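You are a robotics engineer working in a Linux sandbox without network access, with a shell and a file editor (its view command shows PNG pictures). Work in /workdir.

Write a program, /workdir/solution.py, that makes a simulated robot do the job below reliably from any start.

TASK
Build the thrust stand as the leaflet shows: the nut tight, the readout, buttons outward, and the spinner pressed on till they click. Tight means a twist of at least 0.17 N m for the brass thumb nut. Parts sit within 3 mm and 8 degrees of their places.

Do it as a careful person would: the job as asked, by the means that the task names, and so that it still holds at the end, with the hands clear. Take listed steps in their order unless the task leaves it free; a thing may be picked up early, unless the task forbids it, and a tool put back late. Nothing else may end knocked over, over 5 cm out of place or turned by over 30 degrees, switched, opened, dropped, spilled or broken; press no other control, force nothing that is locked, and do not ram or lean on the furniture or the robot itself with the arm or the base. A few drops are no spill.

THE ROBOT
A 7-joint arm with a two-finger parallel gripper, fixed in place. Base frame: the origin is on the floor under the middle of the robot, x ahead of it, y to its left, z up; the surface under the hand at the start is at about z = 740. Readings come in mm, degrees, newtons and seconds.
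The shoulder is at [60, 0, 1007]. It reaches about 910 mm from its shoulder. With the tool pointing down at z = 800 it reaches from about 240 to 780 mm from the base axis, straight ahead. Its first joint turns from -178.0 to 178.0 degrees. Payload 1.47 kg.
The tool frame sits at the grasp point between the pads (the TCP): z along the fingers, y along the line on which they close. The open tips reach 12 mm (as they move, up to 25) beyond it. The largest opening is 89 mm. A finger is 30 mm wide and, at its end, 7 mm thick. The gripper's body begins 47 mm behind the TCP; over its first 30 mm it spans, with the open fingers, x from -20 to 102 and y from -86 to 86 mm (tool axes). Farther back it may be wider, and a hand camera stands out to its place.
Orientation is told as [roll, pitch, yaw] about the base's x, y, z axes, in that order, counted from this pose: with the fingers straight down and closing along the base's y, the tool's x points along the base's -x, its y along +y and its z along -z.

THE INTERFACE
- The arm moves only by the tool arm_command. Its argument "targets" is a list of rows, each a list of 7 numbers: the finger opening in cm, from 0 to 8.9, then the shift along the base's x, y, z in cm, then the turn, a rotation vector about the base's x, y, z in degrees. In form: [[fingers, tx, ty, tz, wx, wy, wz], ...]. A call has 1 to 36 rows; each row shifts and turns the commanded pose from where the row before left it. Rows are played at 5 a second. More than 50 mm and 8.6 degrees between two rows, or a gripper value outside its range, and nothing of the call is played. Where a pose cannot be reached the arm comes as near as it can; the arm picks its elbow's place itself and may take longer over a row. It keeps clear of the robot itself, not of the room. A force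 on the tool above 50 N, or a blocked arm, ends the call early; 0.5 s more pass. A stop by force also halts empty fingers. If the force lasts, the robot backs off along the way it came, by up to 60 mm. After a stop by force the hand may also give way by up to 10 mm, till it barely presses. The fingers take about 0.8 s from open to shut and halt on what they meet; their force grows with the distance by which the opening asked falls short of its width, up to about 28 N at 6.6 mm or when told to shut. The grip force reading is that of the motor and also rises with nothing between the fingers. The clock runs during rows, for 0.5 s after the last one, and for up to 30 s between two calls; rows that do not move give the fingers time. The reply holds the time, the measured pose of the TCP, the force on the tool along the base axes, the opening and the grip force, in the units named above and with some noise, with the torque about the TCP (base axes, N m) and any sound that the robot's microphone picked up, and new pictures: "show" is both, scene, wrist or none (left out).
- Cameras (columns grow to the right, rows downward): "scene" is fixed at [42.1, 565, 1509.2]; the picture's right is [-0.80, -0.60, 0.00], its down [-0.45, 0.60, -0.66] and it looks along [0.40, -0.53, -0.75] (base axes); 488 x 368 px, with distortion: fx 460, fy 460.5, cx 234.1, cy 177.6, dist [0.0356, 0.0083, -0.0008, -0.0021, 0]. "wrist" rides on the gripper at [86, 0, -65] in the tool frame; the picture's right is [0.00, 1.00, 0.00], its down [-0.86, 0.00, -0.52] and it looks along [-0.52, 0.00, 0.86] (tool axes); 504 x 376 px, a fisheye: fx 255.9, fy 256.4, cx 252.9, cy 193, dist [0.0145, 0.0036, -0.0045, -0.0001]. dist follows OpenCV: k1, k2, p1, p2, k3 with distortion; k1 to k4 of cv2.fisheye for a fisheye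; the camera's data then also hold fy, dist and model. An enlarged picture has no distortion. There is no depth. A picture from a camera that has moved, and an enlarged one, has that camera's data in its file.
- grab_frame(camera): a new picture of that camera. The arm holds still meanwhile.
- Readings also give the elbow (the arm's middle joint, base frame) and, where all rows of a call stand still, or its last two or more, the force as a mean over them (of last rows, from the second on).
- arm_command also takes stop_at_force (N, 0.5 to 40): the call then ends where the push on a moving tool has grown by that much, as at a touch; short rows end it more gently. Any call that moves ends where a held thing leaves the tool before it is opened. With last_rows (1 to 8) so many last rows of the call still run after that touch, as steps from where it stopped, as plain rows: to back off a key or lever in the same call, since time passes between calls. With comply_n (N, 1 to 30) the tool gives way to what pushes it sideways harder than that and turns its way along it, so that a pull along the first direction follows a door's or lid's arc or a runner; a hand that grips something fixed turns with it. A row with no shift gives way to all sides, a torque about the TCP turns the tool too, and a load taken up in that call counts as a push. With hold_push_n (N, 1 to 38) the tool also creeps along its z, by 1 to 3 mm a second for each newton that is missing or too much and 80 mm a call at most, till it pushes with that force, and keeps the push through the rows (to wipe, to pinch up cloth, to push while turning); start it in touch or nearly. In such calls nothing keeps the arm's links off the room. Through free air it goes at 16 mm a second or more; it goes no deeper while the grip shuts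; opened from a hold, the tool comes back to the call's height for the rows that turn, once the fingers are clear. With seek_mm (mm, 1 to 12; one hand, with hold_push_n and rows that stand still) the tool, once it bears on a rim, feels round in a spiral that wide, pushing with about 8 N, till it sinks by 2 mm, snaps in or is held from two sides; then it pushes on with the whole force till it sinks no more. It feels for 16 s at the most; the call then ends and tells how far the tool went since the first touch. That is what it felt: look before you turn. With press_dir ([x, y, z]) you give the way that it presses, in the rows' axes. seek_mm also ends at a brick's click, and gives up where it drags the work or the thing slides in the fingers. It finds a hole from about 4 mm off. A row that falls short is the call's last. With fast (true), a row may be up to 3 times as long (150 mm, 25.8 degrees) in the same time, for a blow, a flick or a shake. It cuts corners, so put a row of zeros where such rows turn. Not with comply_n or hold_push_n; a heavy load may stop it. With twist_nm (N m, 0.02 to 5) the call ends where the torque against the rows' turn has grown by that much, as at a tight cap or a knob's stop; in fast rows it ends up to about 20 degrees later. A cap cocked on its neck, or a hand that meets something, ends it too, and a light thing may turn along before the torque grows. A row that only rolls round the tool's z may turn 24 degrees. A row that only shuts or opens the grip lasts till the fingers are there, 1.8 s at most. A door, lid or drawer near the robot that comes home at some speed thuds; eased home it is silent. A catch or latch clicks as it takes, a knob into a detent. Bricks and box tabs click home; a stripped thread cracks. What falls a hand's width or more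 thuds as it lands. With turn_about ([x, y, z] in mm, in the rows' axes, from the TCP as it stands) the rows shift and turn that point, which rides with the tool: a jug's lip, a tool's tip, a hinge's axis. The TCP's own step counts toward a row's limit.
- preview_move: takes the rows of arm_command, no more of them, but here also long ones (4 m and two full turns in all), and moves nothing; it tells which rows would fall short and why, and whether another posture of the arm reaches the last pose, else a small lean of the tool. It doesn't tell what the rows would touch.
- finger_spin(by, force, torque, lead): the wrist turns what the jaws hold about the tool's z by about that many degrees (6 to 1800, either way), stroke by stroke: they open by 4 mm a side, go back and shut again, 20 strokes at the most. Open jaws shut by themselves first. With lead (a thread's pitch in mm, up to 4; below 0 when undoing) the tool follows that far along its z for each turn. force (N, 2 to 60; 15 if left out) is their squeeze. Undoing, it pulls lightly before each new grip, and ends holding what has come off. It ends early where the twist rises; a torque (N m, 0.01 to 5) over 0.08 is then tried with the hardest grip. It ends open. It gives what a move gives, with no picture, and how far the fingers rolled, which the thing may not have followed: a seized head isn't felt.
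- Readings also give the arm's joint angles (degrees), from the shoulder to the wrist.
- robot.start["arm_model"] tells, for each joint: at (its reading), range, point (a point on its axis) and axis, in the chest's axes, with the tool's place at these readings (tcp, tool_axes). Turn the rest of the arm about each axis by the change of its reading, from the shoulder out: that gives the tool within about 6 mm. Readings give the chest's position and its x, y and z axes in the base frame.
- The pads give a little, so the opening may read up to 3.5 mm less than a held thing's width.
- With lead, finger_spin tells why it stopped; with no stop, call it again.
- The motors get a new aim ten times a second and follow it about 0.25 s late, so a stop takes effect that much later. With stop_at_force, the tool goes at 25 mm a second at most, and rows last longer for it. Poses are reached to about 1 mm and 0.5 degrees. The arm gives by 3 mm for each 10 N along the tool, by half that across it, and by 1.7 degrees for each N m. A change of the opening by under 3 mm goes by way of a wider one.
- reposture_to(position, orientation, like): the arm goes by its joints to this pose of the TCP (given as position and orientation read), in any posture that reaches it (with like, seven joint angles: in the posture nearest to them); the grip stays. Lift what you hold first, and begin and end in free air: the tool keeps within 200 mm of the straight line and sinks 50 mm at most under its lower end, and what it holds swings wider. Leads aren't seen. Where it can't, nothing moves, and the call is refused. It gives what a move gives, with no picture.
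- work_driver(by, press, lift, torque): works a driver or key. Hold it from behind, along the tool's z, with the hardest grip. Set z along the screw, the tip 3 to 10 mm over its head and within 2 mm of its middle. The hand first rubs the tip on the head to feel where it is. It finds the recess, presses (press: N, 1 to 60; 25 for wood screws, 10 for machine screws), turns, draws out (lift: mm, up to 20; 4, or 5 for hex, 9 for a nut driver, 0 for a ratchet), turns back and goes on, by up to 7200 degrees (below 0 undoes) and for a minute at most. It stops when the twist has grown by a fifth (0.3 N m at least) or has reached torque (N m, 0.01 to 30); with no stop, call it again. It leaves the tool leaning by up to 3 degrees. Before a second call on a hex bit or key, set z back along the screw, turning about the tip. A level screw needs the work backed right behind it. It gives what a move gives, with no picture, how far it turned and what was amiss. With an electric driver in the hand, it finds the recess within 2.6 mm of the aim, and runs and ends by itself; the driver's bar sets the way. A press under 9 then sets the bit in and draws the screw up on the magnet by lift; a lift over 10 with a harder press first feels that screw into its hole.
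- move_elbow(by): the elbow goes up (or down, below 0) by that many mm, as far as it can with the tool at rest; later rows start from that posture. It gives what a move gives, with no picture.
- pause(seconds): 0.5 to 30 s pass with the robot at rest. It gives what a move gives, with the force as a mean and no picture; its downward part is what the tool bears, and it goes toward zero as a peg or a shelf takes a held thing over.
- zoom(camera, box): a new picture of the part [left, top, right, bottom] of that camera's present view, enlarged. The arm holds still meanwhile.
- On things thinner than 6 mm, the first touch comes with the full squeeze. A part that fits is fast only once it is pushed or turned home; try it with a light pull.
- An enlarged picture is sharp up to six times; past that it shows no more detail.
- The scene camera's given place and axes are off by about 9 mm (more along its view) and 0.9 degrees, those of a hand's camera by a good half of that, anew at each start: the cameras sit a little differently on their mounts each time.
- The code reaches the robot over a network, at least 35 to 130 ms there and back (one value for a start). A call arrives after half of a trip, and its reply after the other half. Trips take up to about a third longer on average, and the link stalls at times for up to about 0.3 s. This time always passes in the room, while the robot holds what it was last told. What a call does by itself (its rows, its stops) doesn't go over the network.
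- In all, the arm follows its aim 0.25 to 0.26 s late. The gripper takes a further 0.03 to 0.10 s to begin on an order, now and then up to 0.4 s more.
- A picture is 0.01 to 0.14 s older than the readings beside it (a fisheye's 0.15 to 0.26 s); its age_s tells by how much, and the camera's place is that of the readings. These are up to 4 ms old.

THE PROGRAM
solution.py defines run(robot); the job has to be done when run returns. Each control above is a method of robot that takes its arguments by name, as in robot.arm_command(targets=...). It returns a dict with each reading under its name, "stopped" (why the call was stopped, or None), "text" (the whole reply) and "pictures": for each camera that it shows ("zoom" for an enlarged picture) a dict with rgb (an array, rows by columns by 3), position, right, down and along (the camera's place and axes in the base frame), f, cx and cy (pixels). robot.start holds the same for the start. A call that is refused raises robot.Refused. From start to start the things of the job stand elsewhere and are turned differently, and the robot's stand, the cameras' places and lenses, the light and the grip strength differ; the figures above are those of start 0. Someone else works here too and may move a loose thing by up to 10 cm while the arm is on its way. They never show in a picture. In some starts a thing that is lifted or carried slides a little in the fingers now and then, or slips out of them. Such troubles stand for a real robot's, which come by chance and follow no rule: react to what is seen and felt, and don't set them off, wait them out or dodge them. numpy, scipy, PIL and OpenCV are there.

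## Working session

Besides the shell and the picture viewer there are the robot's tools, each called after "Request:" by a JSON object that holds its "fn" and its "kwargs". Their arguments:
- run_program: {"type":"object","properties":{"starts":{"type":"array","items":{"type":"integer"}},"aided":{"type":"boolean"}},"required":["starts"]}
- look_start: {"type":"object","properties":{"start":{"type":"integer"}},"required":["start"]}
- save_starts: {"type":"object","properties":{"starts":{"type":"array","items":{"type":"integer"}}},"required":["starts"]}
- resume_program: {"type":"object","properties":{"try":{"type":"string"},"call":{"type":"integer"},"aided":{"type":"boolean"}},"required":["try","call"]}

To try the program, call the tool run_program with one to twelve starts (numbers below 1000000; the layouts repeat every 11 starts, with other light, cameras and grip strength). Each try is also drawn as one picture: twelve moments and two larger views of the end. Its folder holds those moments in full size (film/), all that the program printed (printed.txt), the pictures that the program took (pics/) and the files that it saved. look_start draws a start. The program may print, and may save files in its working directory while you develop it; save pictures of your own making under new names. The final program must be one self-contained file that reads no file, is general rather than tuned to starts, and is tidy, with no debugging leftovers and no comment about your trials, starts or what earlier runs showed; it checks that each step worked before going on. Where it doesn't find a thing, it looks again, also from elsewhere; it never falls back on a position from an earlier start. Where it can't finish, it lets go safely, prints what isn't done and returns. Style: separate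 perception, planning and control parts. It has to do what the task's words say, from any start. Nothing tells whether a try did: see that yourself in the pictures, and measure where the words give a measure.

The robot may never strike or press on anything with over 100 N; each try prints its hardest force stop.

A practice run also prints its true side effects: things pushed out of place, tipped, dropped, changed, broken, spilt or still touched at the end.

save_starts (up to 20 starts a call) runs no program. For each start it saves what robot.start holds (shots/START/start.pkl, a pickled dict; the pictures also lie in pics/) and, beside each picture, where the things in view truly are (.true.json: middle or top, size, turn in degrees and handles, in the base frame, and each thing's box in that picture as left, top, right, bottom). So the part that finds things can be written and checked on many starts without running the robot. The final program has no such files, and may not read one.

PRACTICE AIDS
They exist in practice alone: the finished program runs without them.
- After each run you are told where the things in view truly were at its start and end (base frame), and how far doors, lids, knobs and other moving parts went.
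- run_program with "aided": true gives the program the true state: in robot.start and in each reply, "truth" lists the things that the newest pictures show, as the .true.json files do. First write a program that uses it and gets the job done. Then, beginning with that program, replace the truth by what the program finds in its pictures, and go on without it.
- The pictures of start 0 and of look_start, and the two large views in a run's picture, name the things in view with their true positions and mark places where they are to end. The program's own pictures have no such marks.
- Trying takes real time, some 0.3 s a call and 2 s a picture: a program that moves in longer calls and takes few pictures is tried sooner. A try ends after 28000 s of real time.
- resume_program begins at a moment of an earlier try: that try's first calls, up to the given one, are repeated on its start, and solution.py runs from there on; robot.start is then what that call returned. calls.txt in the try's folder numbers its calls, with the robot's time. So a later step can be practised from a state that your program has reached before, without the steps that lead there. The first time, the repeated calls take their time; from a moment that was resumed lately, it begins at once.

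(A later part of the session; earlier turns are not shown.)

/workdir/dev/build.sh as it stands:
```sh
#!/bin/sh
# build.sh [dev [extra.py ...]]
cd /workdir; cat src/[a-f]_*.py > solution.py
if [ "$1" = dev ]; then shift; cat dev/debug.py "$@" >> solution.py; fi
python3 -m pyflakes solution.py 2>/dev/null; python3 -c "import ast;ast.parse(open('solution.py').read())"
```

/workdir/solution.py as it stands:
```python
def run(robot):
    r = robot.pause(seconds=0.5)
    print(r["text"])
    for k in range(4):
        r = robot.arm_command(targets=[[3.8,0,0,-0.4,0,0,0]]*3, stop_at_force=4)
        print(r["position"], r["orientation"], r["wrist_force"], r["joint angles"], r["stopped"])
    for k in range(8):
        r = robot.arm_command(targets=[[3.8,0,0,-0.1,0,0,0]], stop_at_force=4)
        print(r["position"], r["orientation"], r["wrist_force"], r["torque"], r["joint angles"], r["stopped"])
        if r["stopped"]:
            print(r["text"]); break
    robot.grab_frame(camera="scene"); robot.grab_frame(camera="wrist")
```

```bash
cd /workdir; cat src/d_see.py | sed -n 331,680p
```

```text
            along, across, support = facing(angle)[:2], facing(angle + 90)[:2], 1
            for normal, run, out, span in ((across, along, width, length), (along, across, length, width - 8)):
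                edges = np.float32(np.sqrt(ramp(np.abs(slopes @ normal) - 0.5 * np.abs(slopes @ run), 0, 0.08)))
                for side in (out * normal, -out * normal):
                    ends = 12 + (side + np.outer((1, -1), span * run))[:, ::-1] / (2 * self.STEP)
                    line = cv2.line(np.zeros((25, 25)), *np.int32(np.round(16 * ends)).tolist(), 1, shift=4)
                    support = support * cv2.filter2D(edges, -1, line / line.sum()).clip(0)
            best = np.maximum(best, support)
        return np.sqrt(best)

    def peaks(self, scores, apart, least):
        """The (score, point) of the local maxima of scores, the highest first."""
        scores, size = np.float32(scores), 2 * int(apart / self.STEP) + 1
        top = (scores >= cv2.dilate(scores, np.ones((size, size), np.uint8))) & (scores > least)
        return ranked(zip(scores[top], self.points[top]))


def nearest_views(views, point, count, blockers=()):
    """Up to count views that show a point, those that show it best first."""
    around = point + grid(12, 12)
    merits = [(view.sees(around, blockers).mean() * view.scale(point), index) for index, view in enumerate(views)]
    return [views[index] for merit, index in ranked(merits)[:count] if merit > 0]


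def find_base(views, table):
    """The pose of the base, found by its blue plate in a view that shows all of it, or None."""
    floor, fits = Floor(views, table + 23), []
    for _, spot in floor.peaks(floor.colour("blue", 45), 100, 0.2)[:2]:
        near = nearest_views(views, spot, 4)
        starts = [pose(turn(Z * yaw), (spot[0], spot[1], table + BOARD_THICKNESS)) for yaw in range(0, 360, 6)]
        frame = ranked(best_shift(BASE, start, near, 4, grid(36, 4)) for start in starts)[0][1]
        frame = refine(BASE, frame, near, (9, 7, 5, 4), LEVEL)
        if any(view.sees(apply(frame, BASE.points)).mean() > 0.85 for view in near):
            fits.append((quality(BASE, frame, near, blur=3), frame))
    fits = ranked(fits)
    return fits[0][1] if fits and fits[0][0] > 0.25 else None


def settle_flat(shape, frame, z, views, blockers):
    """The (quality, pose) of a big thing that stands level at a height, near a pose."""
    frame = shifted(frame, Z * (z - frame[2, 3]))
    turns = [turned_about(frame, apply(frame, shape.middle), turn(Z * yaw)) for yaw in (-2, -1, 0, 1, 2)]
    frame = ranked(best_shift(shape, start, views, 2.5, grid(20, 2.5), blockers) for start in turns)[0][1]
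    frame = refine(shape, frame, views, (5, 3, 2), SLIDING, blockers=blockers)
    return quality(shape, frame, views, blockers, blur=2), frame


def find_flat(shape, starts, views, reach, blockers):
    """The (quality, pose) of a big thing that stands level within reach of one of the starts."""
    results = ranked(best_shift(shape, start, views, 7, grid(reach, 9), blockers) for start in starts)
    return ranked(settle_flat(shape, frame, frame[2, 3], views, blockers) for _, frame in results[:3])[0]


def find_board(views, base):
    starts = [base @ pose(turn(Z * yaw)) for yaw in range(-12, 13, 3)]
    return find_flat(BOARD, starts, views, 90, [(BASE, base)])[1]


def find_leaflet(views, base):
    """The pose of the leaflet, which leans behind the board, or None."""
    places = product(range(-20, 21, 4), (-120, 0, 120))
    starts = [base @ pose(turn(Z * yaw), (x, 250, -BOARD_THICKNESS)) for yaw, x in places]
    score, frame = find_flat(LEAFLET, starts, views, 100, ())
    return frame if score > 0.2 else None


def find_clutter(views, table, blockers):
    """The points of the table that are covered by coloured things too big to be parts of the kit."""
    floor = Floor(views, table + CLUTTER_HEIGHT / 2, blockers)
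    cover = floor.mean(lambda view, _: np.max([view.colour(name) for name in HUES if name != "blue"], 0))
    discs = [cv2.getStructuringElement(cv2.MORPH_ELLIPSE, (size, size)) for size in (3, 13)]
    mask = cv2.morphologyEx((cover > 0.4).astype(np.uint8), cv2.MORPH_CLOSE, discs[0])
    for contour in cv2.findContours(mask, cv2.RETR_EXTERNAL, cv2.CHAIN_APPROX_SIMPLE)[0]:
        cv2.drawContours(mask, [contour], 0, 1, cv2.FILLED)
    points = floor.points[cv2.morphologyEx(mask, cv2.MORPH_OPEN, discs[1]) > 0]
    return cKDTree(points[:, :2]) if len(points) else None


def likely_spots(part, floor, scene):
    """The (score, point) where a part may lie, the likeliest first: by its colour, else by its outline."""
    size = part.shape.high - part.shape.low
    if part.colour == "white":
        scores = floor.mean(lambda view, scale: view.bumps(size[0] / 2 * scale))
    elif part.colour:
        scores = floor.colour(part.colour, 0.5 * part.shape.radius)
    else:
        scores = floor.bars(size[0], size[1] - 1)
    return floor.peaks(scores * scene.plausibility(floor.points), 20, 0.03)


def resting(shape, up, yaw, point):
    """The pose of a shape that lies with its direction up on top, its middle over a point of a surface."""
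    rotation = turn(Z * yaw) @ aligning(up, Z)
    middle = rotation @ shape.middle
    return pose(rotation, (point[0] - middle[0], point[1] - middle[1], point[2] - (shape.points @ up).min()))


def rest_of(part, frame):
    """The direction of the part, in its own frame, that would be on top if it lay level."""
    up = frame[2, :3]
    if part.turns == 0 and abs(up[2]) < 0.7:
        return turn(Z * heading(up)) @ part.rests[-1]
    return max((X, -X, Y, -Y, Z, -Z), key=lambda direction: direction @ up)


def levelled(part, frame):
    """The pose turned about the part's middle till it lies level."""
    return turned_about(frame, apply(frame, part.shape.middle), aligning(frame[:3, :3] @ rest_of(part, frame), Z))


def rough_poses(part, point, levels, views, reach, blockers, rests):
    """(Agreement, pose) of a part that rests on one of levels within reach of a point, the best first."""
    shape, results = part.shape, []
    blur = float(np.clip(shape.radius / 9, 1.5, 3))
    shifts = grid(reach, 1.3 * blur, np.subtract(levels, levels[0]))
    for up in rests:
        span = 360 if abs(up[2]) < 0.99 else 360 / part.turns if part.turns else 1
        for yaw in np.arange(0, span, 10 if shape.radius > 25 else 15):
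            frame = resting(shape, up, yaw, (point[0], point[1], levels[0]))
            results.append(best_shift(shape, frame, views, blur, shifts, blockers))
    return ranked(results)


def polish(part, frame, views, blockers, reaches=(3, 2, 1.3, 0.8, 0.8)):
    """Fits a part both level and freely, and gives the quality and pose of the one that the views bear out."""
    free = refine(part.shape, frame, views, reaches, blockers=blockers)
    level = refine(part.shape, levelled(part, free), views, reaches[1:], LEVEL, blockers=blockers)
    free_quality, level_quality = (quality(part.shape, fit, views, blockers) for fit in (free, level))
    return (free_quality, free) if free_quality > level_quality + 0.05 else (level_quality, level)


def best_lean(shape, frame, views, blockers):
    """The best (agreement, pose) that is reached by leaning and shifting a pose step by step."""
    blur = float(np.clip(shape.radius / 15, 1, 1.5))
    shifts = grid(3.5 * blur, 1.2 * blur, np.arange(-3, 4) * 1.2 * blur)
    best = (0.0, frame)
    for _ in range(3):
        leans = [turned_about(best[1], apply(best[1], shape.middle), turn(lean)) for lean in grid(12, 12)]
        before, best = best, ranked(best_shift(shape, lean, views, blur, shifts, blockers) for lean in leans)[0]
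        if best[0] < 1.05 * before[0] or np.allclose(best[1][:3, :3], before[1][:3, :3]):
            break
    return best


def exact_pose(part, rough, views, blockers):
    """The best (quality, pose) that grows out of rough poses when the part may also lie aslant."""
    seeds = []
    for _, frame in rough:
        if len(seeds) < 4 and all(np.linalg.norm(turn_of(frame[:3, :3] @ s[:3, :3].T)) > 25 for s in seeds):
            seeds.append(frame)
    fits = ranked(best_lean(part.shape, seed, views, blockers) for seed in seeds)
    return ranked(polish(part, frame, views, blockers) for score, frame in fits if score >= 0.75 * fits[0][0])[0]


def right_way_round(part, fit, views, scene):
    """The best (quality, pose) among a fit and its half turns, for a part whose body looks alike both ways."""
    fits = [fit]
    for axis in () if part.core is None else (X, Y, Z) if part.turns == 1 else (X,):
        twin = nudged(fit[1], np.r_[0, 0, 0, 180 * axis], part.core * Z)
        score, frame = polish(part, twin, views, scene.things(part), (2, 1.3, 0.8))
        fits.append((score - 0.02, frame))
    return ranked((score * (not scene.is_sunk(part, frame)), frame) for score, frame in fits)[0]


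@dataclass
class Scene:
    """What is known of the work place.

    places holds the poses of the parts that have been seen; headroom is the height over the table that
    the hand keeps on its way, for the sake of what has not been seen or has been moved since.
    """
    table: float = TABLE_HEIGHT
    base: np.ndarray = None
    board: np.ndarray = None
    leaflet: np.ndarray = None
    peg: np.ndarray = None
    clutter: cKDTree = None
    headroom: float = UNKNOWN_HEADROOM
    places: dict = field(default_factory=dict)
    fitted: list = field(default_factory=list)

    def things(self, skip=None):
        """The (shape, pose) of all that stands on the board or the table."""
        things = [(BASE, self.base), (LEAFLET, self.leaflet), (PEG, self.peg)]
        things += [(part.shape, frame) for part, frame in self.places.items() if part is not skip]
        return [thing for thing in things if thing[1] is not None]

    def middle(self, part):
        return apply(self.places[part], part.shape.middle)

    def neighbours(self, part):
        """The parts of later steps that lie near a part, the nearest first."""
        gaps = [(other.shape.radius - np.linalg.norm(self.middle(other) - self.middle(part)), other)
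                for other in STEPS[STEPS.index(part) + 1:] if other in self.places]
        return [other for gap, other in ranked(gaps) if gap > -75]

    def plausibility(self, points):
        """How likely a loose part is to lie at points: less so on the base, and far from the board."""
        on_base = (np.abs(apply(inverse(self.base), points)[..., :2]) < BASE.high[:2]).all(-1)
        return np.where(on_base, 0.7, 1) / (1 + (self.off_board(points).clip(0) / 200) ** 2)

    def off_board(self, points):
        """How far points lie beyond the board's border, below 0 on the board."""
        return (np.abs(apply(inverse(self.board), points)[..., :2]) - np.divide(BOARD_SIZE, 2)).max(-1)

    def levels(self, part, point, radius):
        """The heights at which a part may rest within radius of a point."""
        if self.is_over_seat(part, point, 12) and point[2] > self.seats(part)[0][2, 3]:
            return list(self.seats(part)[0][2, 3] + np.arange(0, part.entry + 2, 4.0))
        decks = [(other.shape, self.places[other], 20.0) for other in (CELL, READOUT) if other in self.fitted]
        levels, covered = [], False
        for shape, frame, top in decks + [(BASE, self.base, BASE_THICKNESS), (BOARD, self.board, 0.0)]:
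            outside = np.max(np.abs(apply(inverse(frame), point) - shape.middle)[:2] - (shape.high - shape.middle)[:2])
            if outside < radius and not covered:
                levels.append(frame[2, 3] + top)
            covered |= outside < -radius
        return levels + [self.table] * (not covered)

    def over_levels(self, part, frame):
        """How far a part's lowest point is over each of the levels on which it may rest."""
        lowest = apply(frame, part.shape.points)[:, 2].min()
        return [lowest - level for level in self.levels(part, apply(frame, part.shape.middle), part.shape.radius)]

    def is_sunk(self, part, frame):
        """Whether a pose has a part deep in the ground or in what has been built."""
        built = [(other.shape, self.places[other]) for other in self.fitted if other is not part]
        depths = [shape.distance(apply(inverse(place) @ frame, part.shape.points)).min()
                  for shape, place in built + [(BASE, self.base)]]
        return min(*depths, max(self.over_levels(part, frame))) < -5

    def clearance(self, points, radii=0.0, skip=None):
        """The least room, up to FAR, between balls and all but the part skip.

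        The table and the board count as a little farther off, since a light touch of them does no harm.
        """
        radii = np.broadcast_to(radii, len(points))
        least = min(FAR, (points[:, 2] - radii).min() - self.table + GROUND_ALLOWANCE)
        for shape, frame in self.things(skip) + [(BOARD, self.board)] * (self.board is not None):
            local = apply(inverse(frame), points)
            near = np.maximum(shape.low - local, local - shape.high).max(1) < FAR + radii
            if near.any():
                room = (shape.distance(local[near]) - radii[near]).min()
                least = min(least, room + GROUND_ALLOWANCE * (shape is BOARD))
        above = points[:, 2] - radii - self.table - CLUTTER_HEIGHT
        low = above < FAR
        if self.clutter is not None and low.any():
            aside = self.clutter.query(points[low, :2], distance_upper_bound=FAR + LINK_RADIUS)[0] - radii[low]
            least = min(least, np.maximum(aside, above[low]).min())
        return float(least)

    def seats(self, part):
        """The poses at which a part sits right, on its parent as that was last seen."""
        carrier = self.base if part.parent is None else self.places[part.parent]
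        rotation = carrier[:3, :3] if part.turns == 4 else self.base[:3, :3]
        count = part.turns or 12
        return [pose(rotation @ turn(Z * 360 * index / count), apply(carrier, part.place)) for index in range(count)]

    def is_over_seat(self, part, point, within):
        """Whether a point is over or under the middle of a part's seat, once that seat has been built."""
        if part.parent is not None and part.parent not in self.fitted:
            return False
        return np.linalg.norm((apply(self.seats(part)[0], part.shape.middle) - point)[:2]) < within

    def nearest_seat(self, part, frame):
        return min(self.seats(part), key=lambda seat: angle_between(seat[:3, 0], frame[:3, 0]))

    def misfit(self, part):
        """How far a part is from its seat: sideways, upward, in degrees of tilt and in degrees of twist."""
        frame = self.places[part]
        seat = self.nearest_seat(part, frame)
        offset, twist = (frame - seat)[:3, 3], angle_between(frame[:3, 0], seat[:3, 0]) * (part.turns > 0)
        return float(np.linalg.norm(offset[:2])), float(offset[2]), angle_between(frame[:3, 2], Z), twist

    def is_taken(self, point, part):
        """Whether a known thing that could be mistaken for a part stands at a point."""
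        if self.clutter is not None and self.clutter.query(point[:2])[0] < 10:
            return True
        unlike = [other.shape for other in self.fitted if part.colour and other.colour != part.colour]
        return any(shape.distance(apply(inverse(frame), [point - 8 * Z]))[0] < 6
                   for shape, frame in self.things(part) if shape is not BASE and shape not in unlike)


def sight_part(part, floor, scene, tried=()):
    """The (merit, pose) of the best match for a part in wide views, away from the points tried."""
    def is_new(point):
        return all(np.linalg.norm((point - other)[:2]) > 15 + 0.3 * part.shape.radius for other in tried)

    spots = (found for found in likely_spots(part, floor, scene) if is_new(found[1]))
    spots = list(islice((found for found in spots if not scene.is_taken(found[1], part)), 4))
    best = (0.0, None)
    for score, spot in spots:
        views, trust = nearest_views(floor.views, spot, 3, scene.things(part)), np.sqrt(score / spots[0][0])
        merit, frame = fit_part(part, spot, 10 + 0.35 * part.shape.radius, views, scene, 0.75 * best[0] / trust)
        if trust * merit > best[0] and is_new(apply(frame, part.shape.middle)):
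            best = trust * merit, frame
        if best[0] > SURE:
            break
    return best


def fit_part(part, point, reach, views, scene, least=0.0):
    """The best (quality, pose) of a part that rests within reach of a point; it is tried upright first."""
    blockers, levels = scene.things(part), scene.levels(part, point, part.shape.radius + reach)
    best = (0.0, None)
    for rests in (part.rests[:1], part.rests[1:]):
        rough = rough_poses(part, point, levels, views, reach, blockers, rests)
        if rough and rough[0][0] > max(least, 0.75 * best[0], 0.12):
            fit = exact_pose(part, rough, views, blockers)
            fit = right_way_round(part, fit, views, scene) if scene.is_sunk(part, fit[1]) else fit
            best = fit if fit[0] > 1.1 * best[0] else best
        if best[0] > SURE and angle_between(best[1][:3, 2], Z) < 1:
            break
    return best


def grounded(part, frame, views, scene):
    """The pose of a loose part, set exactly on the level that it stands on."""
    gap, lean = min(scene.over_levels(part, frame), key=abs), angle_between(frame[2, :3], rest_of(part, frame))
    if abs(gap) > 2.5 or lean > 0.5 or scene.is_over_seat(part, apply(frame, part.shape.middle), 12):
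        return frame
    return refine(part.shape, shifted(frame, -gap * Z), views, (1.3, 0.8, 0.8), SLIDING, blockers=scene.things(part))


def held_pose(part, expected, view, anywhere=False):
    """The (quality, pose) of a part between the pads that has sagged a little, or that may have slid anywhere.

    One view hardly tells a shift along the line of sight, so a small shift is put down to gravity.
    """
    shape, across = part.shape, view.tool[:3, 1]
    ahead = unit(np.cross(across, Z))
    axes, pad = np.c_[ahead, across, np.cross(ahead, across)], apply(view.tool, Z * 18)
    if anywhere:
        starts = [turned_about(expected, pad, turn(across * angle)) for angle in range(-30, 31, 3)]
        shifts = grid(18, 1.2)[:, [0, 2, 1]]
    else:
        starts = [expected @ pose(turn(Z * angle)) for angle in (range(-12, 13, 2) if part is PROPELLER else [0])]
        shifts = np.outer(np.arange(-6, 2.1, 0.5), Z)
    start = ranked(best_shift(shape, start, [view], 1.0, shifts @ axes.T) for start in starts)[0][1]
    stiffness = np.array([0.05 if anywhere else 8.0, 0.5, 0.05, 0.5, 0.1, 0.5])
    fit = refine(shape, start, [view], (2, 1.5, 1.5, 1.2, 1, 1), stiffness, axes)
    return quality(shape, fit, [view]), fit
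```

```bash
cd /workdir; rm -rf runs/0[01]*/pics runs/02[0-6]*/pics; sh dev/build.sh dev dev/drops.py; rm -rf dev/src_029; cp -r src dev/src_029
```

```text
(no output)
```

Request:
{"fn": "run_program", "kwargs": {"starts": [252,253,254,255,256,257,258,259,260,261]}}

```text
start 252: the program ran to its end; ended at 1316 s after 629 calls; force stops 0; side effects: none; picture: runs/029_start252/film.png
truly, at the start (base frame, mm): thrust stand base middle [440.0, 85.0, 778.0], turned -90.0 degrees; load cell middle [534.0, 346.0, 764.0], turned 87.0 degrees; motor post middle [325.0, 361.0, 775.0], turned 27.0 degrees; test motor middle [342.0, 210.0, 776.0], turned 18.0 degrees; green test propeller middle [530.0, -95.0, 757.0], turned -75.0 degrees; brass thumb nut middle [299.0, 301.0, 747.0], turned -97.0 degrees; spinner cap middle [306.0, -26.0, 752.0], turned -141.0 degrees; readout module middle [608.0, 241.0, 758.0], turned 5.0 degrees; grey work board middle [470.0, 85.0, 749.0], turned -90.0 degrees; folded orange t-shirt middle [453.0, -365.0, 771.0], turned -89.0 degrees; thrust stand leaflet middle [749.0, -15.0, 873.0], turned -89.0 degrees; folded orange t-shirt middle [462.0, -372.0, 750.0], turned -91.0 degrees
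truly, at the end (base frame, mm): thrust stand base middle [440.0, 85.0, 778.0], turned -90.0 degrees; load cell middle [462.0, 93.0, 791.0], turned -90.0 degrees; motor post middle [462.0, 61.0, 831.0], turned 90.0 degrees; test motor middle [462.0, 61.0, 884.0], turned 90.0 degrees; green test propeller middle [462.0, 61.0, 899.0], turned -91.0 degrees; brass thumb nut middle [462.0, 125.0, 803.0], turned 109.0 degrees; spinner cap middle [462.0, 61.0, 917.0], turned -161.0 degrees; readout module middle [406.0, 105.0, 776.0], turned -90.0 degrees; grey work board middle [470.0, 85.0, 749.0], turned -90.0 degrees; thrust stand leaflet middle [749.0, -15.0, 873.0], turned -89.0 degrees
thumb nut: the fingers met something on the way to it
thumb nut: TEST DROP
thumb nut: stopped in row 9: the held thing left the tool; the commanded pose is now the measured one
motor post: TEST DROP
motor post: stopped in row 9: the held thing left the tool; the commanded pose is now the measured one
spinner: TEST DROP
The thrust stand is built.

start 253: the program ran to its end; ended at 977 s after 477 calls; force stops 0; side effects: thrust motor on the floor; thrust motor was dropped, not set down; picture: runs/029_start253/film.png
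truly, at the start (base frame, mm): thrust stand base middle [450.0, 139.0, 778.0], turned -89.0 degrees; load cell middle [329.0, 239.0, 761.0], turned -110.0 degrees; motor post middle [348.0, 49.0, 783.0], turned 127.0 degrees; test motor middle [356.0, 126.0, 776.0], turned -88.0 degrees; green test propeller middle [542.0, -40.0, 757.0], turned -74.0 degrees; brass thumb nut middle [347.0, 376.0, 755.0], turned -140.0 degrees; spinner cap middle [480.0, -99.0, 760.0], turned 123.0 degrees; readout module middle [568.0, 170.0, 758.0], turned -97.0 degrees; folded orange t-shirt middle [453.0, -315.0, 771.0], turned -89.0 degrees; folded orange t-shirt middle [462.0, -322.0, 750.0], turned -91.0 degrees; orange club t-shirt middle [779.0, -290.0, 775.0]; grey work board middle [480.0, 139.0, 749.0], turned -89.0 degrees
truly, at the end (base frame, mm): thrust stand base middle [450.0, 139.0, 778.0], turned -89.0 degrees; load cell middle [473.0, 147.0, 791.0], turned -89.0 degrees; motor post middle [473.0, 115.0, 831.0], turned -89.0 degrees; green test propeller middle [542.0, -40.0, 757.0], turned -74.0 degrees; brass thumb nut middle [472.0, 179.0, 803.0], turned -52.0 degrees; spinner cap middle [480.0, -99.0, 760.0], turned 123.0 degrees; readout module middle [416.0, 159.0, 776.0], turned -89.0 degrees; orange club t-shirt middle [779.0, -290.0, 775.0]; folded orange t-shirt middle [453.0, -315.0, 771.0], turned -89.0 degrees; folded orange t-shirt middle [462.0, -322.0, 750.0], turned -91.0 degrees
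readout: TEST DROP
thumb nut: TEST DROP
thumb nut: the fingers met something on the way to it
motor post: TEST DROP
motor: TEST DROP
Stopped: the motor is not to be found.
Not done: motor, propeller, spinner

start 254: the program ran to its end; ended at 1828 s after 846 calls; force stops 0; side effects: none; picture: runs/029_start254/film.png
truly, at the start (base frame, mm): thrust stand base middle [530.0, 181.0, 778.0], turned -92.0 degrees; load cell middle [412.0, 133.0, 763.0], turned -135.0 degrees; motor post middle [640.0, 424.0, 783.0], turned 135.0 degrees; test motor middle [688.0, -63.0, 776.0], turned 119.0 degrees; green test propeller middle [612.0, -2.0, 757.0], turned -77.0 degrees; brass thumb nut middle [722.0, 300.0, 747.0], turned 30.0 degrees; spinner cap middle [564.0, -115.0, 752.0], turned -14.0 degrees; readout module middle [433.0, 430.0, 758.0], turned -77.0 degrees; grey work board middle [560.0, 180.0, 749.0], turned -92.0 degrees
truly, at the end (base frame, mm): thrust stand base middle [530.0, 181.0, 778.0], turned -92.0 degrees; load cell middle [552.0, 188.0, 791.0], turned -93.0 degrees; motor post middle [550.0, 156.0, 831.0], turned 87.0 degrees; test motor middle [551.0, 156.0, 884.0], turned 87.0 degrees; green test propeller middle [551.0, 157.0, 899.0], turned -94.0 degrees; brass thumb nut middle [553.0, 220.0, 803.0], turned -113.0 degrees; spinner cap middle [551.0, 156.0, 917.0], turned -83.0 degrees; readout module middle [496.0, 203.0, 776.0], turned -93.0 degrees; grey work board middle [560.0, 180.0, 749.0], turned -92.0 degrees; thrust stand leaflet middle [880.0, 131.0, 873.0], turned -98.0 degrees
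readout: TEST DROP
thumb nut: it is no longer where it was
thumb nut: TEST DROP
thumb nut: stopped in row 9: the held thing left the tool; the commanded pose is now the measured one
motor post: TEST DROP
motor: TEST DROP
propeller: TEST DROP
spinner: TEST DROP
spinner: stopped in row 10: the held thing left the tool; the commanded pose is now the measured one
spinner: stopped in row 1: the held thing left the tool; the commanded pose is now the measured one
spinner: stopped in row 18: the held thing left the tool; the commanded pose is now the measured one
The thrust stand is built.

start 255: the program ran to its end; ended at 1110 s after 537 calls; force stops 0; side effects: none; picture: runs/029_start255/film.png
truly, at the start (base frame, mm): thrust stand base middle [556.0, 230.0, 778.0], turned -87.0 degrees; load cell middle [567.0, 465.0, 763.0], turned 85.0 degrees; motor post middle [399.0, 169.0, 751.0], turned -163.0 degrees; test motor middle [493.0, 6.0, 776.0], turned -159.0 degrees; green test propeller middle [656.0, 56.0, 757.0], turned -72.0 degrees; brass thumb nut middle [558.0, 375.0, 755.0], turned -153.0 degrees; spinner cap middle [622.0, -72.0, 752.0], turned 172.0 degrees; readout module middle [493.0, 438.0, 758.0], turned -27.0 degrees; grey work board middle [586.0, 232.0, 749.0], turned -87.0 degrees; folded orange t-shirt middle [553.0, -215.0, 771.0], turned -89.0 degrees; folded orange t-shirt middle [562.0, -222.0, 750.0], turned -91.0 degrees
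truly, at the end (base frame, mm): thrust stand base middle [556.0, 230.0, 778.0], turned -87.0 degrees; load cell middle [577.0, 240.0, 791.0], turned -87.0 degrees; motor post middle [579.0, 208.0, 831.0], turned -87.0 degrees; test motor middle [580.0, 208.0, 884.0], turned 2.0 degrees; green test propeller middle [580.0, 208.0, 899.0], turned -87.0 degrees; brass thumb nut middle [575.0, 271.0, 803.0], turned 106.0 degrees; spinner cap middle [580.0, 208.0, 917.0], turned 109.0 degrees; readout module middle [521.0, 248.0, 776.0], turned -87.0 degrees; grey work board middle [586.0, 232.0, 749.0], turned -87.0 degrees; thrust stand leaflet middle [892.0, 254.0, 873.0], turned -93.0 degrees
thumb nut: TEST DROP
thumb nut: the fingers met something on the way to it
motor post: TEST DROP
propeller: TEST DROP
spinner: TEST DROP
The thrust stand is built.

start 256: the program ran to its end; ended at 1879 s after 775 calls; force stops 0; side effects: none; picture: runs/029_start256/film.png
truly, at the start (base frame, mm): thrust stand base middle [554.0, 227.0, 778.0], turned -89.0 degrees; load cell middle [538.0, 396.0, 763.0], turned -87.0 degrees; motor post middle [699.0, 342.0, 783.0], turned 153.0 degrees; test motor middle [712.0, 23.0, 776.0], turned 132.0 degrees; green test propeller middle [647.0, 48.0, 757.0], turned -74.0 degrees; brass thumb nut middle [468.0, 532.0, 747.0], turned -87.0 degrees; spinner cap middle [699.0, 78.0, 760.0], turned 177.0 degrees; readout module middle [437.0, 324.0, 757.0], turned 0.0 degrees
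truly, at the end (base frame, mm): thrust stand base middle [554.0, 227.0, 778.0], turned -89.0 degrees; load cell middle [576.0, 235.0, 791.0], turned -89.0 degrees; motor post middle [576.0, 203.0, 831.0], turned -90.0 degrees; test motor middle [576.0, 203.0, 884.0], turned 180.0 degrees; green test propeller middle [576.0, 203.0, 899.0], turned -90.0 degrees; brass thumb nut middle [575.0, 267.0, 803.0], turned -98.0 degrees; spinner cap middle [576.0, 203.0, 917.0], turned -127.0 degrees; readout module middle [519.0, 246.0, 776.0], turned -89.0 degrees; grey work board middle [584.0, 227.0, 749.0], turned -89.0 degrees; thrust stand leaflet middle [888.0, 241.0, 873.0], turned -83.0 degrees
readout: TEST DROP
load cell: TEST DROP
load cell: it is no longer where it was
thumb nut: TEST DROP
motor post: TEST DROP
motor: TEST DROP
spinner: TEST DROP
The thrust stand is built.

start 257: the program ran to its end; ended at 1304 s after 578 calls; force stops 0; side effects: none; picture: runs/029_start257/film.png
truly, at the start (base frame, mm): thrust stand base middle [483.0, 261.0, 778.0], turned -91.0 degrees; load cell middle [580.0, 489.0, 763.0], turned -70.0 degrees; motor post middle [467.0, 444.0, 783.0], turned 2.0 degrees; test motor middle [387.0, 421.0, 776.0], turned 35.0 degrees; green test propeller middle [568.0, 79.0, 757.0], turned -76.0 degrees; brass thumb nut middle [650.0, 401.0, 755.0], turned -27.0 degrees; spinner cap middle [474.0, 371.0, 760.0], turned 4.0 degrees; readout module middle [448.0, 537.0, 756.0], turned 58.0 degrees; folded orange t-shirt middle [503.0, -215.0, 771.0], turned -89.0 degrees; folded orange t-shirt middle [512.0, -222.0, 750.0], turned -91.0 degrees
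truly, at the end (base frame, mm): thrust stand base middle [483.0, 261.0, 778.0], turned -91.0 degrees; load cell middle [505.0, 268.0, 791.0], turned -91.0 degrees; motor post middle [505.0, 236.0, 831.0], turned -92.0 degrees; test motor middle [505.0, 236.0, 884.0], turned -2.0 degrees; green test propeller middle [505.0, 236.0, 899.0], turned -93.0 degrees; brass thumb nut middle [506.0, 300.0, 803.0], turned -84.0 degrees; spinner cap middle [505.0, 236.0, 917.0], turned -55.0 degrees; readout module middle [449.0, 282.0, 776.0], turned -91.0 degrees; grey work board middle [513.0, 260.0, 749.0], turned -91.0 degrees; thrust stand leaflet middle [812.0, 337.0, 873.0], turned -88.0 degrees
load cell: the fingers did not close on it
load cell: the fingers did not close on it
load cell: it is no longer where it was
load cell: it is no longer where it was
load cell: it is no longer where it was
load cell: it is no longer where it was
load cell: TEST DROP
thumb nut: TEST DROP
thumb nut: it has slipped in the fingers
The thrust stand is built.

start 258: the program ran to its end; ended at 1015 s after 481 calls; force stops 0; side effects: none; picture: runs/029_start258/film.png
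truly, at the start (base frame, mm): thrust stand base middle [488.0, 134.0, 778.0], turned -91.0 degrees; load cell middle [433.0, 329.0, 763.0], turned 59.0 degrees; motor post middle [505.0, 247.0, 783.0], turned -140.0 degrees; test motor middle [593.0, -163.0, 768.0], turned -92.0 degrees; green test propeller middle [574.0, -48.0, 757.0], turned -76.0 degrees; brass thumb nut middle [560.0, 324.0, 755.0], turned -110.0 degrees; spinner cap middle [400.0, 229.0, 760.0], turned -36.0 degrees; readout module middle [569.0, 252.0, 758.0], turned 176.0 degrees
truly, at the end (base frame, mm): thrust stand base middle [488.0, 134.0, 778.0], turned -91.0 degrees; load cell middle [510.0, 141.0, 791.0], turned -91.0 degrees; motor post middle [509.0, 109.0, 831.0], turned 89.0 degrees; test motor middle [509.0, 110.0, 884.0], turned 178.0 degrees; green test propeller middle [561.0, -50.0, 756.0], turned -92.0 degrees; brass thumb nut middle [511.0, 174.0, 803.0], turned 103.0 degrees; spinner cap middle [400.0, 229.0, 760.0], turned -36.0 degrees; readout module middle [455.0, 155.0, 776.0], turned -91.0 degrees; grey work board middle [518.0, 133.0, 749.0], turned -91.0 degrees; thrust stand leaflet middle [832.0, 98.0, 873.0], turned -97.0 degrees; folded orange t-shirt middle [503.0, -315.0, 771.0], turned -89.0 degrees; folded orange t-shirt middle [512.0, -322.0, 750.0], turned -91.0 degrees; orange club t-shirt middle [829.0, -290.0, 775.0]
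readout: TEST DROP
load cell: TEST DROP
motor: TEST DROP
propeller: there is no way to take it
propeller: there is no way to take it
propeller: there is no way to take it
propeller: there is no way to take it
propeller: there is no way to take it
propeller: there is no way to take it
propeller: there is no way to take it
Stopped: there is no way to take it.
Not done: propeller, spinner

start 259: the program ran to its end; ended at 1561 s after 693 calls; force stops 0; side effects: thrust spinner on the floor; picture: runs/029_start259/film.png
truly, at the start (base frame, mm): thrust stand base middle [642.0, 218.0, 778.0], turned -87.0 degrees; load cell middle [530.0, 383.0, 763.0], turned -156.0 degrees; motor post middle [676.0, 342.0, 783.0], turned 55.0 degrees; test motor middle [610.0, 20.0, 776.0], turned -117.0 degrees; green test propeller middle [740.0, 42.0, 757.0], turned -72.0 degrees; brass thumb nut middle [757.0, 441.0, 755.0], turned 71.0 degrees; spinner cap middle [541.0, 311.0, 760.0], turned -90.0 degrees; readout module middle [809.0, 372.0, 757.0], turned -70.0 degrees; folded orange t-shirt middle [653.0, -215.0, 771.0], turned -89.0 degrees; folded orange t-shirt middle [662.0, -222.0, 750.0], turned -91.0 degrees; grey work board middle [672.0, 219.0, 749.0], turned -87.0 degrees
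truly, at the end (base frame, mm): thrust stand base middle [642.0, 218.0, 778.0], turned -87.0 degrees; load cell middle [663.0, 226.0, 791.0], turned -87.0 degrees; motor post middle [665.0, 194.0, 831.0], turned -177.0 degrees; test motor middle [665.0, 195.0, 884.0], turned 93.0 degrees; green test propeller middle [665.0, 194.0, 899.0], turned -86.0 degrees; brass thumb nut middle [662.0, 259.0, 803.0], turned 131.0 degrees; readout module middle [607.0, 236.0, 776.0], turned -87.0 degrees; grey work board middle [672.0, 219.0, 749.0], turned -87.0 degrees
load cell: TEST DROP
thumb nut: TEST DROP
propeller: TEST DROP
spinner: TEST DROP
spinner: there is no way to take it
spinner: there is no way to take it
Stopped: the spinner is not to be found.
Not done: spinner

start 260: the program ran to its end; ended at 1383 s after 653 calls; force stops 0; side effects: none; picture: runs/029_start260/film.png
truly, at the start (base frame, mm): thrust stand base middle [590.0, 185.0, 778.0], turned -90.0 degrees; load cell middle [788.0, 352.0, 751.0], turned 91.0 degrees; motor post middle [460.0, 398.0, 775.0], turned 154.0 degrees; test motor middle [623.0, -14.0, 776.0], turned 167.0 degrees; green test propeller middle [680.0, 5.0, 757.0], turned -75.0 degrees; brass thumb nut middle [483.0, 323.0, 755.0], turned 82.0 degrees; spinner cap middle [783.0, 41.0, 752.0], turned -153.0 degrees; readout module middle [491.0, 464.0, 755.0], turned 157.0 degrees; grey work board middle [620.0, 185.0, 749.0], turned -90.0 degrees
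truly, at the end (base frame, mm): thrust stand base middle [590.0, 185.0, 778.0], turned -90.0 degrees; load cell middle [612.0, 193.0, 791.0], turned -90.0 degrees; motor post middle [612.0, 161.0, 831.0], turned 90.0 degrees; test motor middle [612.0, 161.0, 884.0], turned -180.0 degrees; green test propeller middle [612.0, 161.0, 899.0], turned -90.0 degrees; brass thumb nut middle [612.0, 225.0, 803.0], turned 129.0 degrees; spinner cap middle [612.0, 161.0, 918.0], turned 36.0 degrees; readout module middle [556.0, 205.0, 776.0], turned -90.0 degrees; grey work board middle [620.0, 185.0, 749.0], turned -90.0 degrees; thrust stand leaflet middle [926.0, 170.0, 873.0], turned -88.0 degrees
readout: TEST DROP
load cell: stopped in row 9: the held thing left the tool; the commanded pose is now the measured one
load cell: the fingers met something on the way to it
load cell: TEST DROP
thumb nut: TEST DROP
motor post: TEST DROP
spinner: TEST DROP
The thrust stand is built.

start 261: the program ran to its end; ended at 1179 s after 544 calls; force stops 0; side effects: none; picture: runs/029_start261/film.png
truly, at the start (base frame, mm): thrust stand base middle [440.0, 135.0, 778.0], turned -90.0 degrees; load cell middle [349.0, 332.0, 763.0], turned 77.0 degrees; motor post middle [634.0, 205.0, 775.0], turned -171.0 degrees; test motor middle [332.0, 204.0, 776.0], turned -54.0 degrees; green test propeller middle [530.0, -45.0, 757.0], turned -75.0 degrees; brass thumb nut middle [565.0, 367.0, 755.0], turned -17.0 degrees; spinner cap middle [446.0, -18.0, 760.0], turned 103.0 degrees; readout module middle [372.0, 429.0, 750.0], turned -137.0 degrees; grey work board middle [470.0, 135.0, 749.0], turned -90.0 degrees; thrust stand leaflet middle [792.0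, 83.0, 873.0], turned -82.0 degrees
truly, at the end (base frame, mm): thrust stand base middle [440.0, 135.0, 778.0], turned -90.0 degrees; load cell middle [462.0, 143.0, 791.0], turned -89.0 degrees; motor post middle [463.0, 111.0, 831.0], turned -89.0 degrees; test motor middle [463.0, 111.0, 884.0], turned -178.0 degrees; green test propeller middle [463.0, 111.0, 899.0], turned -90.0 degrees; brass thumb nut middle [462.0, 175.0, 803.0], turned -12.0 degrees; spinner cap middle [463.0, 111.0, 917.0], turned 179.0 degrees; readout module middle [406.0, 155.0, 776.0], turned -89.0 degrees; grey work board middle [470.0, 135.0, 749.0], turned -90.0 degrees; thrust stand leaflet middle [792.0, 83.0, 873.0], turned -82.0 degrees
readout: TEST DROP
load cell: TEST DROP
motor post: TEST DROP
motor post: it has slipped in the fingers
propeller: TEST DROP
spinner: TEST DROP
The thrust stand is built.
```

```bash
cd /workdir; grep -n "propeller" runs/029_start258/log.txt | cut -c1-200 | head -40; echo; tail -n 60 runs/029_start258/log.txt | cut -c1-200 | head -40
```

```text
6:[ 125    74 #57]  sight propeller 0.7 [573.7 -46.4 751.8  -0.   -0.  103.8] 5
92:[1117   666 #285] inspect propeller [573.4 -47.  751.3   0.    0.  103.8] [0.66 0.69] [282, 285] 
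101:[1199   719 #316]  sight propeller 0.4 [565.2 -49.  756.   90.   -0.  -91.1] 306
104:[1240   748 #328] inspect propeller [565.5 -48.9 756.6  97.4   2.2 -92.3] [0.53 0.55] [325, 328] 
129:[1416   882 #398] inspect propeller [565.7 -49.4 757.2  98.9   3.9 -94.1] [0.29 0.54] [395, 398] 
133:[1440   902 #411] inspect propeller [565.4 -49.2 756.9  99.7   3.  -93.4] [0.29 0.55] [408, 411] 
137:[1465   925 #425] inspect propeller [565.5 -49.3 756.8  99.3   4.  -94.2] [0.28 0.56] [421, 425] 
141:[1493   946 #438] inspect propeller [565.5 -49.4 756.8  99.5   3.8 -93.9] [0.27 0.58] [435, 438] 
145:[1519   969 #453] inspect propeller [565.6 -49.5 756.8  99.3   3.8 -94. ] [0.28 0.55] [449, 453] 
149:[1544   991 #466] inspect propeller [565.5 -49.6 756.7  99.8   3.8 -94. ] [0.29 0.55] [463, 466] 
153:[1569  1012 #480] inspect propeller [565.4 -49.2 756.5  99.4   3.3 -93.6] [0.31 0.56] [477, 480] 

[1137   682 #290]    shut 30.0 28.0 [1.1, 0.7, -0.1] [  8.  36. -27. 106.  23.  43.  60.]
[1148   689 #293]    shut 0.1 20.0 [-0.7, 0.5, -0.5] [ 18.  16. -20. 124.   8.  41.  34.]
[1148   689 #293] TROUBLE TEST DROP go fit
[1166   703 #302] inspect motor post [508.4 109.7 795.6  -0.   -0.  -92. ] [0.56 0.73] [298, 302] [ 0.46 -0.12  0.    0.79]
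[1166   703 #302] overlook 4
[1199   719 #316]  sight propeller 0.4 [565.2 -49.  756.   90.   -0.  -91.1] 306
[1203   719 #316]  sight motor 0.39 [546.8 -25.5 761.8 160.  -90.  167.5] 306
[1224   738 #322] inspect motor [546.6 -25.9 763.2 178.2 -87.4 148.1] [0.59 0.54] [319, 322] 
[1240   748 #328] inspect propeller [565.5 -48.9 756.6  97.4   2.2 -92.3] [0.53 0.55] [325, 328] 
[1242   748 #328] move motor DOWN [ 459.9  318.   762.8 -141.5  -90.     0. ] 28 46.0 tilt 3 0 at [18. -0. 33.]
[1251   759 #331]  confirm True [546.7 -25.9 763.3 178.  -87.4 148.4] [0.59 0.53 0.62]
[1254   763 #332]    feel False err [0.6  1.02 0.54] F [0.3, 0.4, 0.2] w 46.0 
[1256   764 #333]    shut 27.4 27.2 [0.1, 0.0, -0.3] [  12.   16.  -12.  133.    4.   29. -149.]
[1273   776 #338]  held  338 0.59 0.56 shift [ 0.   -0.03 -0.33] turn [-0.03  0.47  0.04]
[1279   781 #340]    feel True  F [-0.7, -0.2, 1.4] w 27.4 
[1295   794 #349] inspect motor [ 461.4  319.1  763.1 -177.5  -87.5   36.2] [0.63 0.57] [346, 349] 
[1296   794 #349] move motor DOWN [ 481.8  335.5  747.8    0.     0.  -171.5] 30 48.0 tilt 25 68 at [16.  0. 26.]
[1304   801 #352]  confirm True [ 461.4  319.   763.2 -176.7  -87.5   35.3] [0.63 0.57 0.69]
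[1307   804 #353]    feel False err [ 0.9  -0.06  0.89] F [-0.3, -0.9, 0.6] w 47.9 
[1309   806 #354]    shut 30.2 28.2 [-0.4, -0.6, 0.7] [39. 47. -1. 78.  1. 80. -1.]
[1324   815 #359]  held  359 0.68 0.64 shift [-0.44 -0.2   0.15] turn [-0.41 -0.05 -0.38]
[1331   819 #361]    feel True  F [0.2, 0.3, 1.0] w 30.2 
[1348   834 #370] inspect motor [ 480.3  335.4  747.8    0.     0.  -171.9] [0.63 0.71] [367, 370] 
[1349   834 #370] move motor FIT 30 48.0 tilt 0 0 at [ 0.  0. 28.]
[1355   841 #373]  confirm True [ 480.4  335.3  747.8   -0.     0.  -171.8] [0.64 0.7  0.64]
[1357   845 #374]    feel False err [-0.06  1.01 -0.19] F [0.1, -0.9, 0.0] w 47.9 
[1360   846 #375]    shut 30.1 27.4 [0.4, -0.8, -0.3] [ 48.  29. -10. 112.   8.  40.  25.]
[1376   855 #381]  base [487.2 134.8 747.8   0.   -0.  -91.2] [ 0.17 -0.11] 0.58
[1378   855 #382]  held  382 0.49 0.5 shift [-0.01 -0.09  0.06] turn [-0.08 -0.47 -0.03]
[1381   857 #383]    start off [ 0.69  0.53 14.07] [ 34.   4. -20. 125.   1.  52.  15.]
[1388   860 #384]    feel True  F [0.1, -0.1, -1.2] w 30.1 off [-0.15  0.48  0.27]
[1404   872 #392] inspect motor [508.3 110.4 855.7  -0.    0.  178. ] [0.64 0.69] [389, 392] [0.69 0.06 0.   0.  ]
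[1404   872 #392] ACCEPT motor
[1416   882 #398] inspect propeller [565.7 -49.4 757.2  98.9   3.9 -94.1] [0.29 0.54] [395, 398] 
[1416   882 #398] move NONE
[1416   882 #398] TROUBLE there is no way to take it advance build
[1430   893 #405] inspect motor [508.3 110.4 855.9  -0.   -0.  178.1] [0.65 0.63] [402, 405] [0.65 0.22 0.   0.02]
[1440   902 #411] inspect propeller [565.4 -49.2 756.9  99.7   3.  -93.4] [0.29 0.55] [408, 411] 
[1440   902 #411] move NONE
[1440   902 #411] TROUBLE there is no way to take it advance build
```

```bash
cd /workdir; sed -n 1,85p runs/029_start257/log.txt | cut -c1-200
```

```text
[   0     0 #0] overlook 1
[   3     3 #2] twisted [-90.6 -40.7  57.1 108.   33.4  95.8 142.8]
[   5     7 #3] REPOSTURE [ -6.3 -14.8   0.  110.4  -0.1  84.4   0.1]
[  13    10 #6] overlook 10
[  86    51 #39]  flat 0.84 [716.1 334.2 740.8  -0.   -0.  -88.2]
[ 131    80 #58] calib [481.9 261.7 748.1  -0.    0.  -91.4] [-0.6 -0.5  0.5 -0.   0.1 -0.1] [0.76 0.73 0.73 0.64 0.72 0.66] [42, 45, 48, 52, 55, 58]
[ 149    80 #58]  flat 0.83 [511.8 260.8 748.1  -0.   -0.  -91.4]
[ 169    80 #58]  sight propeller 0.68 [567.1  79.4 752.    0.   -0.  103.5] 6
[ 175    80 #58]  sight motor post 0.59 [466.6 445.  747.3   0.    0.    1.4] 6
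[ 209    80 #58]  sight readout 0.7 [446.8 535.3 746.3  -4.9   8.2  57.6] 6
[ 220    80 #58]  sight motor 0.46 [386.  420.9 747.8   0.   -0.   34.5] 6
[ 223    80 #58]  sight thumb nut 0.66 [649.6 401.3 747.5  -0.   -0.   -0.7] 6
[ 316    80 #58]  sight load cell 0.37 [477.1 445.4 790.3 -59.3  90.  123.5] 6
[ 318    80 #58]  sight spinner 0.6 [472.7 371.7 747.3  -0.   -0.    0.1] 6
[ 362   120 #64] inspect readout [446.8 535.5 745.7  -4.8   8.2  57.5] [0.83 0.76] [61, 64] 
[ 406   149 #74] inspect load cell [ 466.4  456.   791.1  -69.7   90.  -157.9] [0.45 0.22 0.4 ] [67, 70, 74] 
[ 421   164 #80] inspect motor post [466.8 445.3 748.1   0.    0.    1.4] [0.74 0.7 ] [77, 80] 
[ 422   164 #80] move readout FIT 38 56.0 tilt 9 0 at [ 0.  0. 29.]
[ 428   171 #83]  confirm True [446.6 535.5 745.9  -4.7   8.3  57.5] [0.83 0.75 0.75]
[ 431   175 #84]    feel False err [ 0.11  0.31 -0.54] F [0.1, -0.3, 0.3] w 55.9 
[ 432   176 #85]    shut 38.2 27.1 [-0.2, -0.5, 0.1] [ 46.  62.  19.  54. -22.  75.   7.]
[ 450   187 #90]  base [482.3 261.5 748.1   0.    0.  -91.4] [ 0.35 -0.24] 0.62
[ 453   187 #91]  held  91 0.75 0.33 shift [ 0.2  -0.22  2.23] turn [-0.14 -0.02 -0.12]
[ 457   190 #92]    start off [0.12 0.66 9.55] [ 34.  16.   2. 125.  -1.  39. 128.]
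[ 461   192 #93]    feel True  F [0.2, 0.8, -0.6] w 38.2 off [0.07 0.56 2.75]
[ 468   195 #95]    push (9.0, 6)  F [3.2, 1.8, 0.1] w 38.2 off [0.28 0.66 0.45]
[ 475   197 #96]    note  snap [34.2, 17.5, 1.7, 125.6, -0.5, 37.0, 127.4] 38.2 [449.7, 282.0, 796.6]
[ 479   199 #97]    push (27.0, 10)  F [0.1, -0.5, 5.8] w 38.2 off [-0.34  0.61 -4.95]
[ 498   211 #105] inspect readout [448.6 282.6 766.4   0.    0.  -90.9] [0.78 0.81] [102, 105] [0.4  0.84 0.   0.5 ]
[ 498   211 #105] ACCEPT readout
[ 540   235 #114] inspect load cell [456.  444.9 791.1 146.9  90.  148. ] [0.32 0.29 0.37] [108, 111, 114] 
[ 558   251 #120] inspect motor [385.8 421.3 748.1  -0.   -0.   34.7] [0.69 0.71] [117, 120] 
[ 573   261 #126] inspect spinner [472.6 371.9 748.1  -0.    0.   -0.9] [0.74 0.78] [123, 126] 
[ 586   261 #126] move load cell DOWN [432.   60.  791.1  -9.2  90.    0. ] 22 40.0 tilt 0 0 at [-44.   0.  11.]
[ 595   273 #129]  confirm True [ 455.7  445.   791.1 -113.5   90.  -111.3] [0.28 0.38 0.27]
[ 597   277 #130]    feel False err [-0.84 -0.98 -0.26] F [-0.3, -0.6, -0.7] w 40.1 
[ 599   278 #131]    shut 10.2 27.8 [0.4, -0.9, -0.1] [40. 34. 10. 93. -7. 54. 49.]
[ 602   282 #133] TROUBLE the fingers did not close on it carry_out bring
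[ 652   303 #143] inspect load cell [455.7 444.3 791.1  77.   90.   79.6] [0.4  0.23 0.36] [137, 140, 143] 
[ 657   303 #143] move load cell DOWN [461.8  64.8 791.1 170.8  90.    0. ] 22 40.0 tilt 0 0 at [-44.   0.  11.]
[ 668   318 #146]  confirm True [455.7 444.3 791.1 107.2  90.  108.9] [0.23 0.36 0.4 ]
[ 670   322 #147]    feel False err [0.09 0.04 0.24] F [0.4, 0.2, 0.0] w 39.6 
[ 672   323 #148]    shut 9.9 28.2 [-0.8, 0.0, -0.2] [  18.   40.   38.   92.  -28.   58. -118.]
[ 675   327 #150] TROUBLE the fingers did not close on it carry_out bring
[ 678   332 #152] twisted [   0.8  -20.1   37.9  110.3   12.3   85.8 -145.6]
[ 681   336 #153] REPOSTURE [ 46.5 -15.1   1.  110.9   0.2  84.1   0. ]
[ 727   359 #162] inspect load cell [ 455.3  443.1  794.9 -148.7   90.  -148.5] [0.27 0.35 0.29] [156, 159, 162] 
[ 733   359 #162] move load cell DOWN [435.2  52.9 791.1 -39.2  90.    0. ] 22 40.0 tilt 7 8 at [-42.   0.   3.]
[ 743   375 #165]  confirm False [ 455.3  443.1  794.9 -148.7   90.  -148.5] 0.22
[ 743   375 #165] TROUBLE it is no longer where it was carry_out bring
[ 778   395 #175] inspect load cell [454.3 444.4 794.8  37.3  90.   33.3] [0.42 0.24 0.26] [169, 172, 175] 
[ 782   395 #175] move load cell DOWN [458.6  71.9 791.1 140.8  90.    0. ] 22 40.0 tilt 7 8 at [-42.   0.  19.]
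[ 792   407 #178]  confirm False [454.3 444.4 794.8  37.3  90.   33.3] 0.12
[ 792   407 #178] TROUBLE it is no longer where it was carry_out bring
[ 833   431 #188] inspect load cell [ 455.   442.4  796.7 -128.4   90.  -128.2] [0.26 0.35 0.26] [182, 185, 188] 
[ 836   431 #188] move load cell DOWN [432.   60.  791.1  -9.2  90.    0. ] 22 40.0 tilt 15 15 at [-42.   0.   6.]
[ 847   447 #191]  confirm False [ 455.   442.4  796.7 -128.4   90.  -128.2] 0.16
[ 847   447 #191] TROUBLE it is no longer where it was carry_out bring
[ 887   470 #201] inspect load cell [ 455.   442.4  797.5 -169.7   90.  -169.3] [0.26 0.36 0.24] [195, 198, 201] 
[ 890   470 #201] move load cell DOWN [446.9  62.4 748.1  -0.    0.  -50.8] 22 40.0 tilt 23 67 at [-41.   0.  24.]
[ 900   485 #204]  confirm False [ 455.   442.4  797.5 -169.7   90.  -169.3] 0.12
[ 900   485 #204] TROUBLE it is no longer where it was carry_out bring
[ 940   508 #214] inspect load cell FAILED [ 455.   442.4  797.5 -169.7   90.  -169.3] 0.22 [208, 211, 214]
[ 940   508 #214] overlook 4
[ 966   529 #227]  sight load cell 0.58 [578.7 489.3 749.   -0.   -0.  -70.1] 218
[ 981   543 #233] inspect load cell [578.6 489.1 748.1  -0.   -0.  -70.1] [0.67 0.69] [230, 233] 
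[ 983   543 #233] move load cell FIT 22 40.0 tilt 0 0 at [20.  0. 30.]
[ 991   551 #236]  confirm True [578.6 489.1 748.1  -0.   -0.  -70.1] [0.66 0.69 0.69]
[ 994   555 #237]    feel False err [-0.31 -0.27  0.93] F [-0.4, 0.5, -0.7] w 40.4 
[ 996   556 #238]    shut 22.2 27.4 [0.3, 0.2, 0.1] [ 38.  63.   8.  52.  -8.  66. -65.]
[1005   563 #241]    shut 0.0 21.0 [0.1, 0.1, -0.1] [ 31.  26.   4. 101.  -2.  53. -60.]
[1005   563 #241] TROUBLE TEST DROP go fit
[1007   567 #243] overlook 4
[1034   577 #253]  sight load cell 0.59 [555.3 371.6 758.8 -90.   -0.  -72.6] 247
[1057   594 #259] inspect load cell [555.3 371.7 759.1 -90.   -0.  -72.6] [0.62 0.65] [256, 259] 
[1077   611 #265] inspect thumb nut [649.5 401.5 748.1  -0.    0.   -0.7] [0.63 0.65] [262, 265] 
[1080   611 #265] move load cell DOWN [455.7  74.6 791.1  54.2 -90.    0. ] 20 38.0 tilt 22 68 at [-16. -19.  10.]
[1093   623 #268]  confirm True [555.4 371.6 759.1 -90.   -0.  -72.5] [0.61 0.65 0.55]
[1097   627 #269]    feel False err [0.74 0.36 0.95] F [-0.2, 0.7, -0.3] w 37.7 
[1100   628 #270]    shut 20.1 27.4 [0.1, 0.0, 1.0] [ 46.  44. -17.  90.  45.  51.  75.]
[1136   641 #275]  held  275 0.34 0.2 shift [ 1.41 -0.49 -0.51] turn [-0.09 -1.71 -0.23]
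[1144   645 #276]    feel True  F [-0.3, 0.5, -0.4] w 20.1 
[1163   660 #285] inspect load cell [ 455.6   73.6  791.1 -132.1  -90.  -173. ] [0.67 0.53] [282, 285] 
[1174   668 #291] inspect propeller [567.5  79.7 752.   -0.    0.  103.6] [0.65 0.69] [288, 291] 
[1178   668 #291] move load cell DOWN [ 446.9   62.4  748.1    0.     0.  -140.8] 22 40.0 tilt 53 38 at [-7.  0. 30.]
```

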